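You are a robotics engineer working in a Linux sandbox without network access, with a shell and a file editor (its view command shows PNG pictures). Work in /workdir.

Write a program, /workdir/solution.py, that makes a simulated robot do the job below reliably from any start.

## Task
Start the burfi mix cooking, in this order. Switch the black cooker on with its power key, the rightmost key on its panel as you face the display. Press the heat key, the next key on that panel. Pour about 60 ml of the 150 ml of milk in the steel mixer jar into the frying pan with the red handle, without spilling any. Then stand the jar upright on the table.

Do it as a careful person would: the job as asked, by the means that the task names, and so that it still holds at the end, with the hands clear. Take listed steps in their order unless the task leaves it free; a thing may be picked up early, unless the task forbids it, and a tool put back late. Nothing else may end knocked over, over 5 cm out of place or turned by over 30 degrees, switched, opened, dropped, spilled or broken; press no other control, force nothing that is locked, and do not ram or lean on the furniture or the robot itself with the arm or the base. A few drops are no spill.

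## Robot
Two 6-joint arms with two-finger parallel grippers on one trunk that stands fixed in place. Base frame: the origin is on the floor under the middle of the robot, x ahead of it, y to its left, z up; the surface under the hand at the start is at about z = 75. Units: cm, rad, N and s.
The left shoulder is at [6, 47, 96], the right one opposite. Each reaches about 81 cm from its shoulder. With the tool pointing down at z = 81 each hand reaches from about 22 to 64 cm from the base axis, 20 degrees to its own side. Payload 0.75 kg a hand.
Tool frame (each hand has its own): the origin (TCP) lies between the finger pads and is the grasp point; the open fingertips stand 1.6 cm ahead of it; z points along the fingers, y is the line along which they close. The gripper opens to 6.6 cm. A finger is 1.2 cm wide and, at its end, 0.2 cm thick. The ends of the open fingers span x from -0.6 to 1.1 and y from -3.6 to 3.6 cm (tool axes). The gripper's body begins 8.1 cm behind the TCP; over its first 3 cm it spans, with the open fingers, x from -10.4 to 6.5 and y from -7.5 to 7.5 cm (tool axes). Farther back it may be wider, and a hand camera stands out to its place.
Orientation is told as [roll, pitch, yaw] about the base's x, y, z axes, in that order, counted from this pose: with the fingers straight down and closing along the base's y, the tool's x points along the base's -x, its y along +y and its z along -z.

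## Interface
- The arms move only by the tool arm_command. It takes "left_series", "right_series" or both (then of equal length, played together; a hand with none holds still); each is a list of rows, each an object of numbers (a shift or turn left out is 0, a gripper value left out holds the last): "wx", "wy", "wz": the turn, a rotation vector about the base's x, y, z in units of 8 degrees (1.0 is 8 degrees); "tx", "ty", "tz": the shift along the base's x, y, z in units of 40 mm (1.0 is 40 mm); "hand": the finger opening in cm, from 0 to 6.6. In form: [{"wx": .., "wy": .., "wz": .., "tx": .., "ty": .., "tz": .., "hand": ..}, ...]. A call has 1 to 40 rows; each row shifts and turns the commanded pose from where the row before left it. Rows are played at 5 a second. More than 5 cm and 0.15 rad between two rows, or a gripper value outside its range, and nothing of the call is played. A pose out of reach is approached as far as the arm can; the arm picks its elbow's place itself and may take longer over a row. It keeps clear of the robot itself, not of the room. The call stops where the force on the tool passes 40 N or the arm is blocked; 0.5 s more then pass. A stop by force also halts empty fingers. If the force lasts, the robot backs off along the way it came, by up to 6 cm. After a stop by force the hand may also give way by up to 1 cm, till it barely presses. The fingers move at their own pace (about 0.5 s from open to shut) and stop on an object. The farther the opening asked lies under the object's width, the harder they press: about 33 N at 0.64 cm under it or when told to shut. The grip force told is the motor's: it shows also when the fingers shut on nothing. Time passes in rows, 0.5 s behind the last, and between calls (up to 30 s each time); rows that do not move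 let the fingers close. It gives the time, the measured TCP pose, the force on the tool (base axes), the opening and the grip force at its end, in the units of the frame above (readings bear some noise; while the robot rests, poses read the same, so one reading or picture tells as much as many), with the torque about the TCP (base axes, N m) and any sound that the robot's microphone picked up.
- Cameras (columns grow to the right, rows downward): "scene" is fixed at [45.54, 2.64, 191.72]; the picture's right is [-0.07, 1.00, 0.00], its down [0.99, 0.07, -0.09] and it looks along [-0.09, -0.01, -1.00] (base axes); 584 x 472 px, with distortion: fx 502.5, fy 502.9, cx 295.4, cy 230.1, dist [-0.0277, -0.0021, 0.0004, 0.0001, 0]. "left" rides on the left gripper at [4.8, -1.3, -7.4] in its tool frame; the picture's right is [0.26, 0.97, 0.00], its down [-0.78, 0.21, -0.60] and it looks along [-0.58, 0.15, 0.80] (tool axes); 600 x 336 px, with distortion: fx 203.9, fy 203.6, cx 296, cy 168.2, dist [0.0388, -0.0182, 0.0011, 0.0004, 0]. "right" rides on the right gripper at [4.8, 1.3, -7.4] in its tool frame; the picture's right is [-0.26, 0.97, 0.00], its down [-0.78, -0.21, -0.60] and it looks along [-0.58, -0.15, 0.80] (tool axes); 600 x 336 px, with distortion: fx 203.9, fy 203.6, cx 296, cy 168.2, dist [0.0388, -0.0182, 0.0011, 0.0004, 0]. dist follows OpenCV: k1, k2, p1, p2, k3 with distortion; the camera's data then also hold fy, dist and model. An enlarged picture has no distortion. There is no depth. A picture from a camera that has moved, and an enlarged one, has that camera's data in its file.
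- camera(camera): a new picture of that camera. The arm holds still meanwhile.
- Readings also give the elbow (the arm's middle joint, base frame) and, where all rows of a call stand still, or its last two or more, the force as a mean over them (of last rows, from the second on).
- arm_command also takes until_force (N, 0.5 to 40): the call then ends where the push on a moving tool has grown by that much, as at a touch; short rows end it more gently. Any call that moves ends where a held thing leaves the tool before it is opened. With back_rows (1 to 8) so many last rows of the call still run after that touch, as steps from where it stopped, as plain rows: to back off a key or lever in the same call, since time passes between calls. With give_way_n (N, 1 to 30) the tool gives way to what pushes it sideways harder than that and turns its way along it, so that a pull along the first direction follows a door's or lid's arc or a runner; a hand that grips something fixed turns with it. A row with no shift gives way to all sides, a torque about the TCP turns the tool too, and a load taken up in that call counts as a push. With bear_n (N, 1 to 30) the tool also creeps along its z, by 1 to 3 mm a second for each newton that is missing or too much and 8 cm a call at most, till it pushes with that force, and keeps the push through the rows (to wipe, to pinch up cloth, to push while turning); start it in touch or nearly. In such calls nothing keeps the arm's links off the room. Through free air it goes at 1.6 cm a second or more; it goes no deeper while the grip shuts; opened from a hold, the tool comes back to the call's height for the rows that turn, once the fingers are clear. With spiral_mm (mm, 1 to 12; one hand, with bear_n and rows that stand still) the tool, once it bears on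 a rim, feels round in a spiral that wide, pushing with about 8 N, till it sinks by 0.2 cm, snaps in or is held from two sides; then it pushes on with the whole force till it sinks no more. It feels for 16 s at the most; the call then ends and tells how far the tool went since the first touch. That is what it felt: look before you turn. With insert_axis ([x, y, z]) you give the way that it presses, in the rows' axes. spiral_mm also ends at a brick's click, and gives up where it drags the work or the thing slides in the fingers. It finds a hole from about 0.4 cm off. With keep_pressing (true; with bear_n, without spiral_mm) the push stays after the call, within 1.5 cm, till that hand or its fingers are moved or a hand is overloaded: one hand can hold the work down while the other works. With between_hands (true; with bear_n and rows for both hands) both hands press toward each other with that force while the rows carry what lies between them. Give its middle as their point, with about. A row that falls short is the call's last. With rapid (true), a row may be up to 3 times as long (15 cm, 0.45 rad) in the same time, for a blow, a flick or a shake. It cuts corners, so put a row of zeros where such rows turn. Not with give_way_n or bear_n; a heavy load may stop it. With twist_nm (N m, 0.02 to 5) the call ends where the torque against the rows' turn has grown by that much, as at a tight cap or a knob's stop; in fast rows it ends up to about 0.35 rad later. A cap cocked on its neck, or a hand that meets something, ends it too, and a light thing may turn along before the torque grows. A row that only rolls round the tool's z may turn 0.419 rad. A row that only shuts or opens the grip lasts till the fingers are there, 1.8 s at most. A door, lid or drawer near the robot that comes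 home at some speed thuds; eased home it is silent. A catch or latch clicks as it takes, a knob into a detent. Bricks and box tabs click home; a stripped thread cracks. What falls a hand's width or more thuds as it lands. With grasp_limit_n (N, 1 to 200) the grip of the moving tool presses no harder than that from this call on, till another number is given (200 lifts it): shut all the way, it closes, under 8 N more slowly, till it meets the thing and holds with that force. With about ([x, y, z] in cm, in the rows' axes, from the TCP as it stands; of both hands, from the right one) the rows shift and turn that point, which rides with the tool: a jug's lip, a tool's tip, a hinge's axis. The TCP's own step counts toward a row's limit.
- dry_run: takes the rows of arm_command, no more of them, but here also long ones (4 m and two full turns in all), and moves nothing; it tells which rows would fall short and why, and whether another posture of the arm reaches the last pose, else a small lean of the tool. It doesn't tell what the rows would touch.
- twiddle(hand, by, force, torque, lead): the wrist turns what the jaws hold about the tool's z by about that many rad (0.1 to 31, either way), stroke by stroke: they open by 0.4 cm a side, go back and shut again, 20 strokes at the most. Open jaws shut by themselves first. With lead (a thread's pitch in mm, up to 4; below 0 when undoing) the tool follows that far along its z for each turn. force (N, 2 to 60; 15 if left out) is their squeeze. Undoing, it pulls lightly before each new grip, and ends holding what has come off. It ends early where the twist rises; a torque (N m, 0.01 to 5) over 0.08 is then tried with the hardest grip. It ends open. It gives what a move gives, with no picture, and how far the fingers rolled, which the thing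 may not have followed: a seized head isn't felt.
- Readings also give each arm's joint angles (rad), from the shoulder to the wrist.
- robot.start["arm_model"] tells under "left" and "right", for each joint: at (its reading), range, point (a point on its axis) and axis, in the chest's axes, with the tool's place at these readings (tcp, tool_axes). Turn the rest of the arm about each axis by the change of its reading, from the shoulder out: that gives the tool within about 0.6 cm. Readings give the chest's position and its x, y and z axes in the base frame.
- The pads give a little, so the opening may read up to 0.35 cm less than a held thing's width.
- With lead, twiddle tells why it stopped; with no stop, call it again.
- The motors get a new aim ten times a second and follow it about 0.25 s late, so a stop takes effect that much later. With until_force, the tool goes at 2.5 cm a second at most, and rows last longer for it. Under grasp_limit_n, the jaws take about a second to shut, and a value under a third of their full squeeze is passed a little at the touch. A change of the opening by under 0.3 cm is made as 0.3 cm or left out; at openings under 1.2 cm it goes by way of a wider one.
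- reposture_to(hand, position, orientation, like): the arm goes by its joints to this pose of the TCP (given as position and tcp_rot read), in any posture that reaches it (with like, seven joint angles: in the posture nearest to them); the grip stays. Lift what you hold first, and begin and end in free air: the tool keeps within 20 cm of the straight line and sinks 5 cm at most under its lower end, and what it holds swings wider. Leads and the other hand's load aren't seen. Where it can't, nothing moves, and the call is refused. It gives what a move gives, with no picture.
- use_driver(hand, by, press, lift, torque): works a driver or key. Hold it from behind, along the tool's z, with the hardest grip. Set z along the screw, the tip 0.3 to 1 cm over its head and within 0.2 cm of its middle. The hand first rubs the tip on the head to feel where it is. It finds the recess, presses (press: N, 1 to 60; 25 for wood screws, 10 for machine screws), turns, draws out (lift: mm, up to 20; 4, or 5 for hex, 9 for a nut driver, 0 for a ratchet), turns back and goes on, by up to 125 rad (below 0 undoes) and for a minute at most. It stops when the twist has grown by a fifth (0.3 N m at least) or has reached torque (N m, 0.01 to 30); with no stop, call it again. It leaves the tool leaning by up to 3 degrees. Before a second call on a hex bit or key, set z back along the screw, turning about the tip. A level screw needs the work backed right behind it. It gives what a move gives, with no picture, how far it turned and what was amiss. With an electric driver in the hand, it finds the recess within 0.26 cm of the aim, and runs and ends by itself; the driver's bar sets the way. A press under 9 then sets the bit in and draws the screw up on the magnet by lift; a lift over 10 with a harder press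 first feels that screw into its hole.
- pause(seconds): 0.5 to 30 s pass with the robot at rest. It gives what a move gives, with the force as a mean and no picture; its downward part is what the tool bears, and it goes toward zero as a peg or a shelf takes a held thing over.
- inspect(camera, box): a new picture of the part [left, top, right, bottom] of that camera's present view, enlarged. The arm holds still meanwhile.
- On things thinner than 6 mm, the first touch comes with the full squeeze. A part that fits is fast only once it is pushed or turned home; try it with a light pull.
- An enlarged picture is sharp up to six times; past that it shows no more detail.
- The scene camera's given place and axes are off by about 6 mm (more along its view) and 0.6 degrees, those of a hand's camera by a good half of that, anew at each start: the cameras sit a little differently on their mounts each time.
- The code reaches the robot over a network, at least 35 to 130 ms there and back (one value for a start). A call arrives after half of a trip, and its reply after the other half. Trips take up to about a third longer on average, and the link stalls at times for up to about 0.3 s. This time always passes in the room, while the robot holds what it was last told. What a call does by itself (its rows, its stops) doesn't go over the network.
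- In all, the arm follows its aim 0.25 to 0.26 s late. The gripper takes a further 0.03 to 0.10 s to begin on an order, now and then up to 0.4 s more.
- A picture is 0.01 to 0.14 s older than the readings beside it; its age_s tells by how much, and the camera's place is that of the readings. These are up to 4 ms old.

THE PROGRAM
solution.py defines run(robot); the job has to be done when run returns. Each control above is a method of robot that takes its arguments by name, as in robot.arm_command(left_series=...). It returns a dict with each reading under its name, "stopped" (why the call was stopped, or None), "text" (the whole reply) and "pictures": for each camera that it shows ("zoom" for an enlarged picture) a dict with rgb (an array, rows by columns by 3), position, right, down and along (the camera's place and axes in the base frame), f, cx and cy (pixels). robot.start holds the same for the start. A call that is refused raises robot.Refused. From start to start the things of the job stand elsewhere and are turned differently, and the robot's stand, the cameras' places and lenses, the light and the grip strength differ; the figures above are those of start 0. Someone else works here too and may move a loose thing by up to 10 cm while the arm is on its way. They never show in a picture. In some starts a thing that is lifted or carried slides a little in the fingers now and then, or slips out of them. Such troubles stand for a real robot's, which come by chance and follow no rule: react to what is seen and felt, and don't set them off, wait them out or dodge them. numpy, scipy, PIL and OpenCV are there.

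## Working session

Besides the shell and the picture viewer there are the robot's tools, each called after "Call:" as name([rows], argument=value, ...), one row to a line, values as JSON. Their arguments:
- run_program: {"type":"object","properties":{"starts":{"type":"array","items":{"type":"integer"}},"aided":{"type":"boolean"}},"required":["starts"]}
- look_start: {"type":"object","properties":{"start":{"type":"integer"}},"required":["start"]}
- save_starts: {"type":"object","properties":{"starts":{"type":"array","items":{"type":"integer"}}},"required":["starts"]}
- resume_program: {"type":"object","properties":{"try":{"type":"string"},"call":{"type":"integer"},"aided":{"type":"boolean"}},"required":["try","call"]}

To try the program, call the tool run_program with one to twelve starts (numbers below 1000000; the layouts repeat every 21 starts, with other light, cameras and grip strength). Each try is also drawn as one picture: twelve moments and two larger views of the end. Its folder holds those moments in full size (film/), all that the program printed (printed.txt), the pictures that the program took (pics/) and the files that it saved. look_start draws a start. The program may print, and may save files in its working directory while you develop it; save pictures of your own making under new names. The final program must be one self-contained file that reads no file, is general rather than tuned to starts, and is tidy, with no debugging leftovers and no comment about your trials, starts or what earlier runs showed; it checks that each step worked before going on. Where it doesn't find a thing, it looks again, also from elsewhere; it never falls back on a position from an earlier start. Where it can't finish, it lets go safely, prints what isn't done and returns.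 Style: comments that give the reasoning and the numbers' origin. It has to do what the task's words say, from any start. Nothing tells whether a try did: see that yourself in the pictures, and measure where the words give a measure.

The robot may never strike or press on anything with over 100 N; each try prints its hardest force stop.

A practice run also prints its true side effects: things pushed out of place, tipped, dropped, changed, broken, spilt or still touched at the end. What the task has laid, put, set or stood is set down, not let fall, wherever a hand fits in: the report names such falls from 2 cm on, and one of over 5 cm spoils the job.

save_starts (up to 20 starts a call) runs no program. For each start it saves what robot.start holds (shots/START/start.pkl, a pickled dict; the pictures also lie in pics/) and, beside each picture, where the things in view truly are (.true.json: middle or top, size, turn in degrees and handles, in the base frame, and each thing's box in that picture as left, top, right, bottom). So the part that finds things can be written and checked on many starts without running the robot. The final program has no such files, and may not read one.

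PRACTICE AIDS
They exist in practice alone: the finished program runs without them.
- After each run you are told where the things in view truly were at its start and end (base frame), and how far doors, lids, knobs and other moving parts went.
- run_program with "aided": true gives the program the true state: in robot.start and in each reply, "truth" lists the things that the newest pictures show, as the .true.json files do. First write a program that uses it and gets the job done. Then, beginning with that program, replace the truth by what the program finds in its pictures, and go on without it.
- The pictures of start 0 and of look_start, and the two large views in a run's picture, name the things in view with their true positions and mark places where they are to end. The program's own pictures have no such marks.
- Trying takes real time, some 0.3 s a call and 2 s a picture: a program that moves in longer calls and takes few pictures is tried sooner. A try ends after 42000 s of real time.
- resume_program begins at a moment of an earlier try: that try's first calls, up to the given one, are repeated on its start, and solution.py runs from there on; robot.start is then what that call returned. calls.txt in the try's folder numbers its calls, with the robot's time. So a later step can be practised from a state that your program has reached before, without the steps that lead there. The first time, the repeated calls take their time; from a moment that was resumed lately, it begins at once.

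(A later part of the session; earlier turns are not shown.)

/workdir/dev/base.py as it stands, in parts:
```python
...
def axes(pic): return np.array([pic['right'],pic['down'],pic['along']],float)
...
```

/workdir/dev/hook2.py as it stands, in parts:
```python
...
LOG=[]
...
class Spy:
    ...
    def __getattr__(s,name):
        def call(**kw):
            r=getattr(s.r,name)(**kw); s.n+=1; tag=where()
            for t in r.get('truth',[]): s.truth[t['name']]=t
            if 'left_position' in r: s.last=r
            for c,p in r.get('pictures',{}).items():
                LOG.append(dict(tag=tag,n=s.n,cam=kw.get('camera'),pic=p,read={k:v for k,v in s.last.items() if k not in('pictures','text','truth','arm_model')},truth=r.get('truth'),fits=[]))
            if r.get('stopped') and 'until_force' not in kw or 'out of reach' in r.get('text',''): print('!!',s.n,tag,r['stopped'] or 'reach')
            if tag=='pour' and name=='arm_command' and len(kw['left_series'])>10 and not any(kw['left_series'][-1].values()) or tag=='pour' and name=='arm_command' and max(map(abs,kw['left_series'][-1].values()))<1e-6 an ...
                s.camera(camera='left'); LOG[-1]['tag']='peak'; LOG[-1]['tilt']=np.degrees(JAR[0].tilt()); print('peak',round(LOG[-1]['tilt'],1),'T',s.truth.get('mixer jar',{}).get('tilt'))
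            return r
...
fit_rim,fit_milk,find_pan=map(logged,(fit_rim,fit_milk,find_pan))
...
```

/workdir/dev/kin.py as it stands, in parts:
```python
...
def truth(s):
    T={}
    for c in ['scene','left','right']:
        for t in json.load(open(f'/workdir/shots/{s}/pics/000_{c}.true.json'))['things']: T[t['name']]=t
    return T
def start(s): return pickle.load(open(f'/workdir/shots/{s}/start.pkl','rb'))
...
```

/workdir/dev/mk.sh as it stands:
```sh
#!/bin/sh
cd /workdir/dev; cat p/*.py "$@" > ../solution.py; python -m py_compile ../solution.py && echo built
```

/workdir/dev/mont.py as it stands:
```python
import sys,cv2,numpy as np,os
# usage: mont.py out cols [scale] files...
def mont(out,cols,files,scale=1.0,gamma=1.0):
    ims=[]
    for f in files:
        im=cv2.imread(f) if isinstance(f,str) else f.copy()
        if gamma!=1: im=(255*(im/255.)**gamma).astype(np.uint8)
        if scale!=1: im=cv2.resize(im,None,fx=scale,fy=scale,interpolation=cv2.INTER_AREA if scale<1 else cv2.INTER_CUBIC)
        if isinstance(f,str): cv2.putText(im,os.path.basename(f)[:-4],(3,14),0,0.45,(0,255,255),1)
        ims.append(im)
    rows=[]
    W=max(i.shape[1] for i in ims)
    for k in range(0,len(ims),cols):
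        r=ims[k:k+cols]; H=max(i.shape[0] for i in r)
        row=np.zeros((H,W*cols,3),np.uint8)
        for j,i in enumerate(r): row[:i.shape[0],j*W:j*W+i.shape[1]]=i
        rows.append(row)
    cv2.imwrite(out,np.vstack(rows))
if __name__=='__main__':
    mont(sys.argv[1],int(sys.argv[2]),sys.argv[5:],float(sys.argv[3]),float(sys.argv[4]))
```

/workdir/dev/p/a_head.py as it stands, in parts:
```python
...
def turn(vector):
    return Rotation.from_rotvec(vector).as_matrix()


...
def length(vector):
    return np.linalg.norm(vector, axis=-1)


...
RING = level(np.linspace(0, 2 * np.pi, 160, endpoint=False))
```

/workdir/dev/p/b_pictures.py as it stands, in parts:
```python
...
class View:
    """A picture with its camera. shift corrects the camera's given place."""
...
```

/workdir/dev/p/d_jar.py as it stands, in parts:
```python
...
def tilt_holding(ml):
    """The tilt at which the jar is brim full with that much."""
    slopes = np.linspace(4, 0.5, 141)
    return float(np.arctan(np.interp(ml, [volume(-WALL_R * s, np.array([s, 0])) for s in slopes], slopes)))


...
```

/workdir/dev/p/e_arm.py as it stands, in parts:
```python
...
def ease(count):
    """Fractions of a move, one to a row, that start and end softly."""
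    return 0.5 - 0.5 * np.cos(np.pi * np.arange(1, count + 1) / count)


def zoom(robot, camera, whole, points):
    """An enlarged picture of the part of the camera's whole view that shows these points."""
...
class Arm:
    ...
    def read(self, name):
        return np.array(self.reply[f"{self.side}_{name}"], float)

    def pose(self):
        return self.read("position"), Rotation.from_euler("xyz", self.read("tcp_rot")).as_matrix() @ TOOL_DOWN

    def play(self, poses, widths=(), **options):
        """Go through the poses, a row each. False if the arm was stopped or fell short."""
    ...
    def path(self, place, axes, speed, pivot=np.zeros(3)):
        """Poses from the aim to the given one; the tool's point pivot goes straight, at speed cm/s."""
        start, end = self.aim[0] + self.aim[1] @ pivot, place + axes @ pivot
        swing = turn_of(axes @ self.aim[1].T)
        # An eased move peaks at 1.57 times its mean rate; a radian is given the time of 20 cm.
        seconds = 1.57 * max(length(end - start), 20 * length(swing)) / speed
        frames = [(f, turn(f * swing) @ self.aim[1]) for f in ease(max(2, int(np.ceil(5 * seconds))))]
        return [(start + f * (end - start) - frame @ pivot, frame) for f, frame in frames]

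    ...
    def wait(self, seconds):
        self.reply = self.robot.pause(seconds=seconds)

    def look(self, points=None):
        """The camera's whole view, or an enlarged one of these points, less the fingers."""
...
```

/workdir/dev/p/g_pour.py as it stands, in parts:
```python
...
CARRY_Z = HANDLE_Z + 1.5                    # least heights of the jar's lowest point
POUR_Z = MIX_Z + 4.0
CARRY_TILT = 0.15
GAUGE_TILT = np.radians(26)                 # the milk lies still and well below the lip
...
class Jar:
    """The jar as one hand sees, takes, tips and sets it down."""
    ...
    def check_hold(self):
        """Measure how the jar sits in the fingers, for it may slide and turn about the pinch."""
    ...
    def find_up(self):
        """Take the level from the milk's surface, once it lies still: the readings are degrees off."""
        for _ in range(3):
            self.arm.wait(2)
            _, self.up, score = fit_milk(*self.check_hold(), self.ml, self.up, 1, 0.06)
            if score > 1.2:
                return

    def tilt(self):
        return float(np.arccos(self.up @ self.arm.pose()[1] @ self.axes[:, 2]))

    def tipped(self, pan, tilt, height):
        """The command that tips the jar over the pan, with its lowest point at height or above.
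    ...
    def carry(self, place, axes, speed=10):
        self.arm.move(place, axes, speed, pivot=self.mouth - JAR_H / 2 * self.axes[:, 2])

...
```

View /workdir/view/a.png

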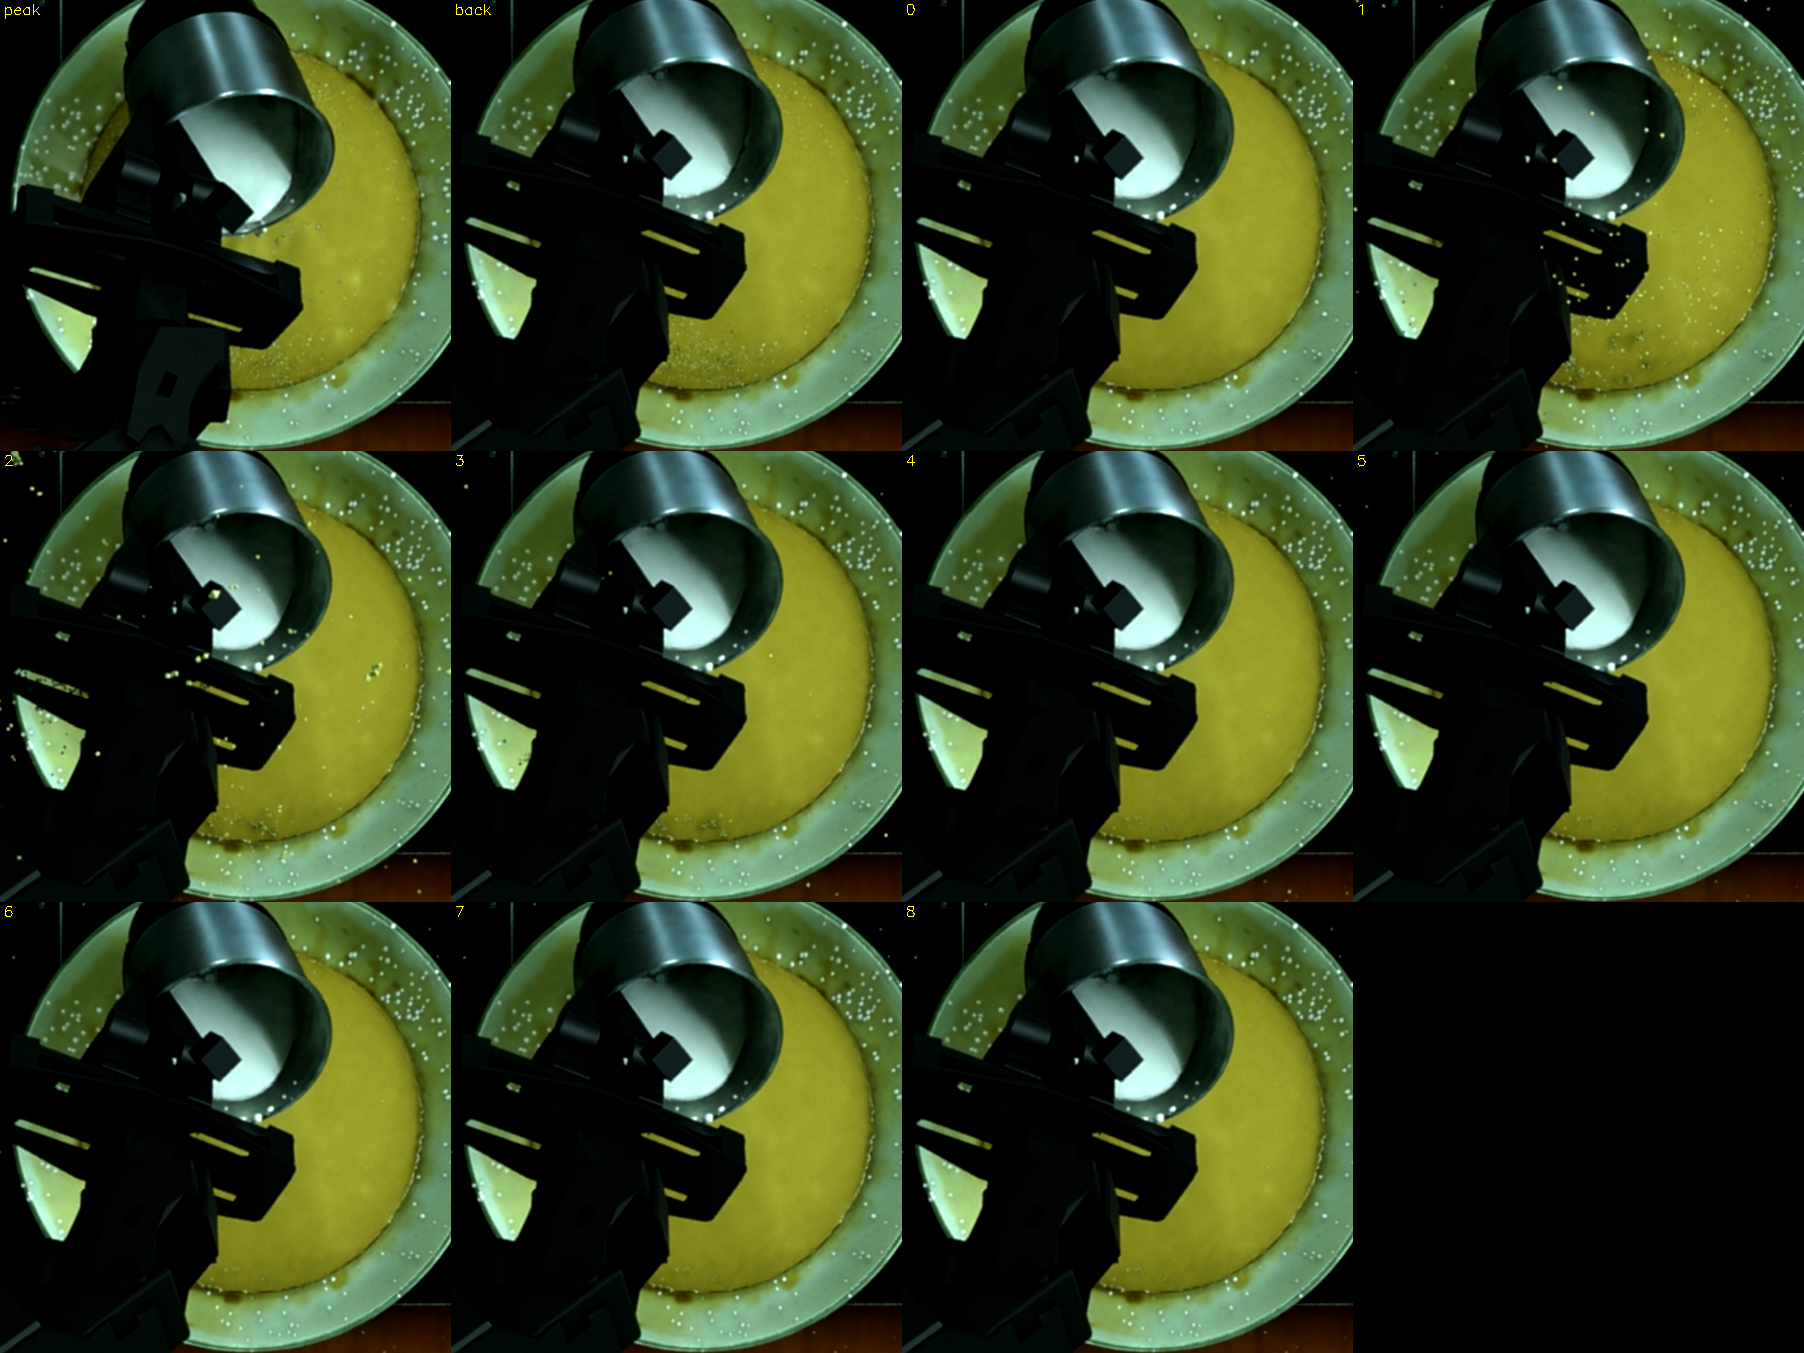

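```bash
cd /workdir/dev
python - <<'E'
p='p/e_arm.py'; s=open(p).read()
old=s[s.index("        # An eased move peaks"):s.index("        frames = [(f, turn(f * swing)")]
new='''        # An eased move peaks at 1.57 times its mean rate. A radian is given the time of 20 cm,
        # but a row may turn only 0.15 rad.
        seconds = 1.57 * max(length(end - start) / speed, length(swing) / min(speed / 20, 0.7))
'''
s=s.replace(old,new); open(p,'w').write(s)
E
grep -n "def layout" -A6 hook.py; cat > x5.py <<'E'
import os,time,re
def start_no():
    m=re.search(r'start(\d+)',os.getcwd()); return int(m.group(1)) if m else None
class Done(Exception): pass
VAR={5:'F',47:'F',13:'F',55:'F',68:'N',76:'N',10:'N',21:'N',26:'S',34:'S',8:'S',17:'S'}
def pour(self,pan,ml):
    arm=self.arm; k=start_no(); v=VAR[k]; spy=arm.robot
    T=lambda: spy.truth['mixer jar']['tilt']
    self.carry(*self.tipped(pan,CARRY_TILT,CARRY_Z),9); self.carry(*self.tipped(pan,GAUGE_TILT,POUR_Z+2),9)
    self.find_up(); up26=self.up; print(v,'g26 %.1f T'%np.degrees(self.tilt()),T(),end=' | ')
    aim=GAUGE_TILT+np.radians(34)-self.tilt(); self.carry(*self.tipped(pan,aim,POUR_Z+1),5)
    for i in range(3):
        arm.wait(1.5); _,up,q=fit_milk(*self.check_hold(),self.ml,self.up,1,.03); a=arm.pose()[1]@self.axes[:,2]
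        print('%.1f/%.1f q%.2f'%(np.degrees(self.tilt()),np.degrees(np.arccos(up@a)),q),end=' ')
        if q>1.35: self.up=up; break
    print('T',T())
    WH=View(spy.camera(camera='scene')['pictures']['scene']); t0=arm.reply['time']; T0=time.process_time()
    def note(): zoom(spy,'scene',WH,pan+14*RING); LOG[-1]['tag']='series'; LOG[-1]['t']=spy.r.camera(camera='left').get('time',0)-t0 if 0 else None
    peak=tilt_holding(self.ml-ml-10); height=POUR_Z+1
    plan={'F':[(peak+np.radians(2),2,12)],'N':[(peak-np.radians(5),0,8),(peak,10,8)],'S':[(peak-np.radians(5),0,8),(peak,30,8)]}[v]
    for goal,rest,rate in plan:
        more=goal-self.tilt()
        rows=[self.tipped(pan,aim+f*more,height+f*(POUR_Z-height)) for f in ease(max(2,round(5*more/np.radians(rate))))]
        aim,height=aim+more,POUR_Z; arm.play(rows+rows[-1:]*rest); note(); LOG[-1]['t']=arm.reply['time']-t0
    arm.look(); LOG[-1]['tag']='peak2'; print('peak %.1f est %.1f T'%(np.degrees(goal),np.degrees(self.tilt())),T(),'at %.1f'%(arm.reply['time']-t0))
    arm.play([self.tipped(pan,aim+f*(CARRY_TILT-aim),POUR_Z+min(1,4*f)*(CARRY_Z-POUR_Z)) for f in ease(22)[:7]])
    for i in range(10):
        note(); LOG[-1]['t']=arm.reply['time']-t0; arm.reply=spy.arm_command(left_series=[{}])
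    raise Done
Jar.pour=pour
_run2=run
def run(robot):
    if start_no() not in VAR: print('cwd',os.getcwd()); return
    try: _run2(robot)
    except Done: pass
E
sed -i "s/            if tag=='pour' and name=='arm_command' and len/            if 0 and tag=='pour' and name=='arm_command' and len/; s/ or tag=='pour' and name=='arm_command' and max/ or 0 and tag=='pour' and name=='arm_command' and max/" hook2.py; ./mk.sh hook2.py x5.py; cat ../runs/016_start5/printed.txt; grep -n "getcwd\|cwd" *.py | head
```

```text
28:def layout(r):
29-    v=np.r_[r.truth['frying pan']['centre'][:2],r.truth['mixer jar']['centre'][:2]]
30-    return min(LAY,key=lambda k:np.linalg.norm(v-LAY[k]))
built
peak 51.0 T 57
The cooker is on and heating, 62 ml were poured, and the jar stands upright.
x5.py:3:    m=re.search(r'start(\d+)',os.getcwd()); return int(m.group(1)) if m else None
x5.py:33:    if start_no() not in VAR: print('cwd',os.getcwd()); return
```

```bash
cd /workdir/dev && python - <<'E'
from tp import *
P={}
for k in range(21):
    T=truth(k); T=list(T.values()) if isinstance(T,dict) else T
    t=[x for x in T if x['name']=='frying pan'][0]; P[k]=t['centre'][:2]+[t['yaw']/20]
s=open('x5.py').read()
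a=s.index('import os'); b=s.index('class Done')
s=s[:a]+'import time\nPANS='+repr(P)+'''
def layout(spy):
    t=spy.truth['frying pan']; v=np.r_[t['centre'][:2],t['yaw']/20]; return min(PANS,key=lambda k:length(v-PANS[k]))
'''+s[b:]
s=s.replace("VAR={5:'F',47:'F',13:'F',55:'F',68:'N',76:'N',10:'N',21:'N',26:'S',34:'S',8:'S',17:'S'}","VAR={5:'F',10:'F',1:'F',13:'N',0:'N',6:'N',8:'S',17:'S',9:'S',11:'S'}")
s=s.replace("k=start_no(); v=VAR[k]; spy=arm.robot","spy=arm.robot; v=VAR[layout(spy)]")
s=s.replace("    if start_no() not in VAR: print('cwd',os.getcwd()); return\n","")
s=s.replace("; LOG[-1]['t']=spy.r.camera(camera='left').get('time',0)-t0 if 0 else None","")
open('x5.py','w').write(s)
E
./mk.sh hook2.py x5.py; tail -32 ../solution.py | head -12
```

```text
built
    t=spy.truth['frying pan']; v=np.r_[t['centre'][:2],t['yaw']/20]; return min(PANS,key=lambda k:length(v-PANS[k]))
class Done(Exception): pass
VAR={5:'F',10:'F',1:'F',13:'N',0:'N',6:'N',8:'S',17:'S',9:'S',11:'S'}
def pour(self,pan,ml):
    arm=self.arm; spy=arm.robot; v=VAR[layout(spy)]
    T=lambda: spy.truth['mixer jar']['tilt']
    self.carry(*self.tipped(pan,CARRY_TILT,CARRY_Z),9); self.carry(*self.tipped(pan,GAUGE_TILT,POUR_Z+2),9)
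    self.find_up(); up26=self.up; print(v,'g26 %.1f T'%np.degrees(self.tilt()),T(),end=' | ')
    aim=GAUGE_TILT+np.radians(34)-self.tilt(); self.carry(*self.tipped(pan,aim,POUR_Z+1),5)
    for i in range(3):
        arm.wait(1.5); _,up,q=fit_milk(*self.check_hold(),self.ml,self.up,1,.03); a=arm.pose()[1]@self.axes[:,2]
        print('%.1f/%.1f q%.2f'%(np.degrees(self.tilt()),np.degrees(np.arccos(up@a)),q),end=' ')
```

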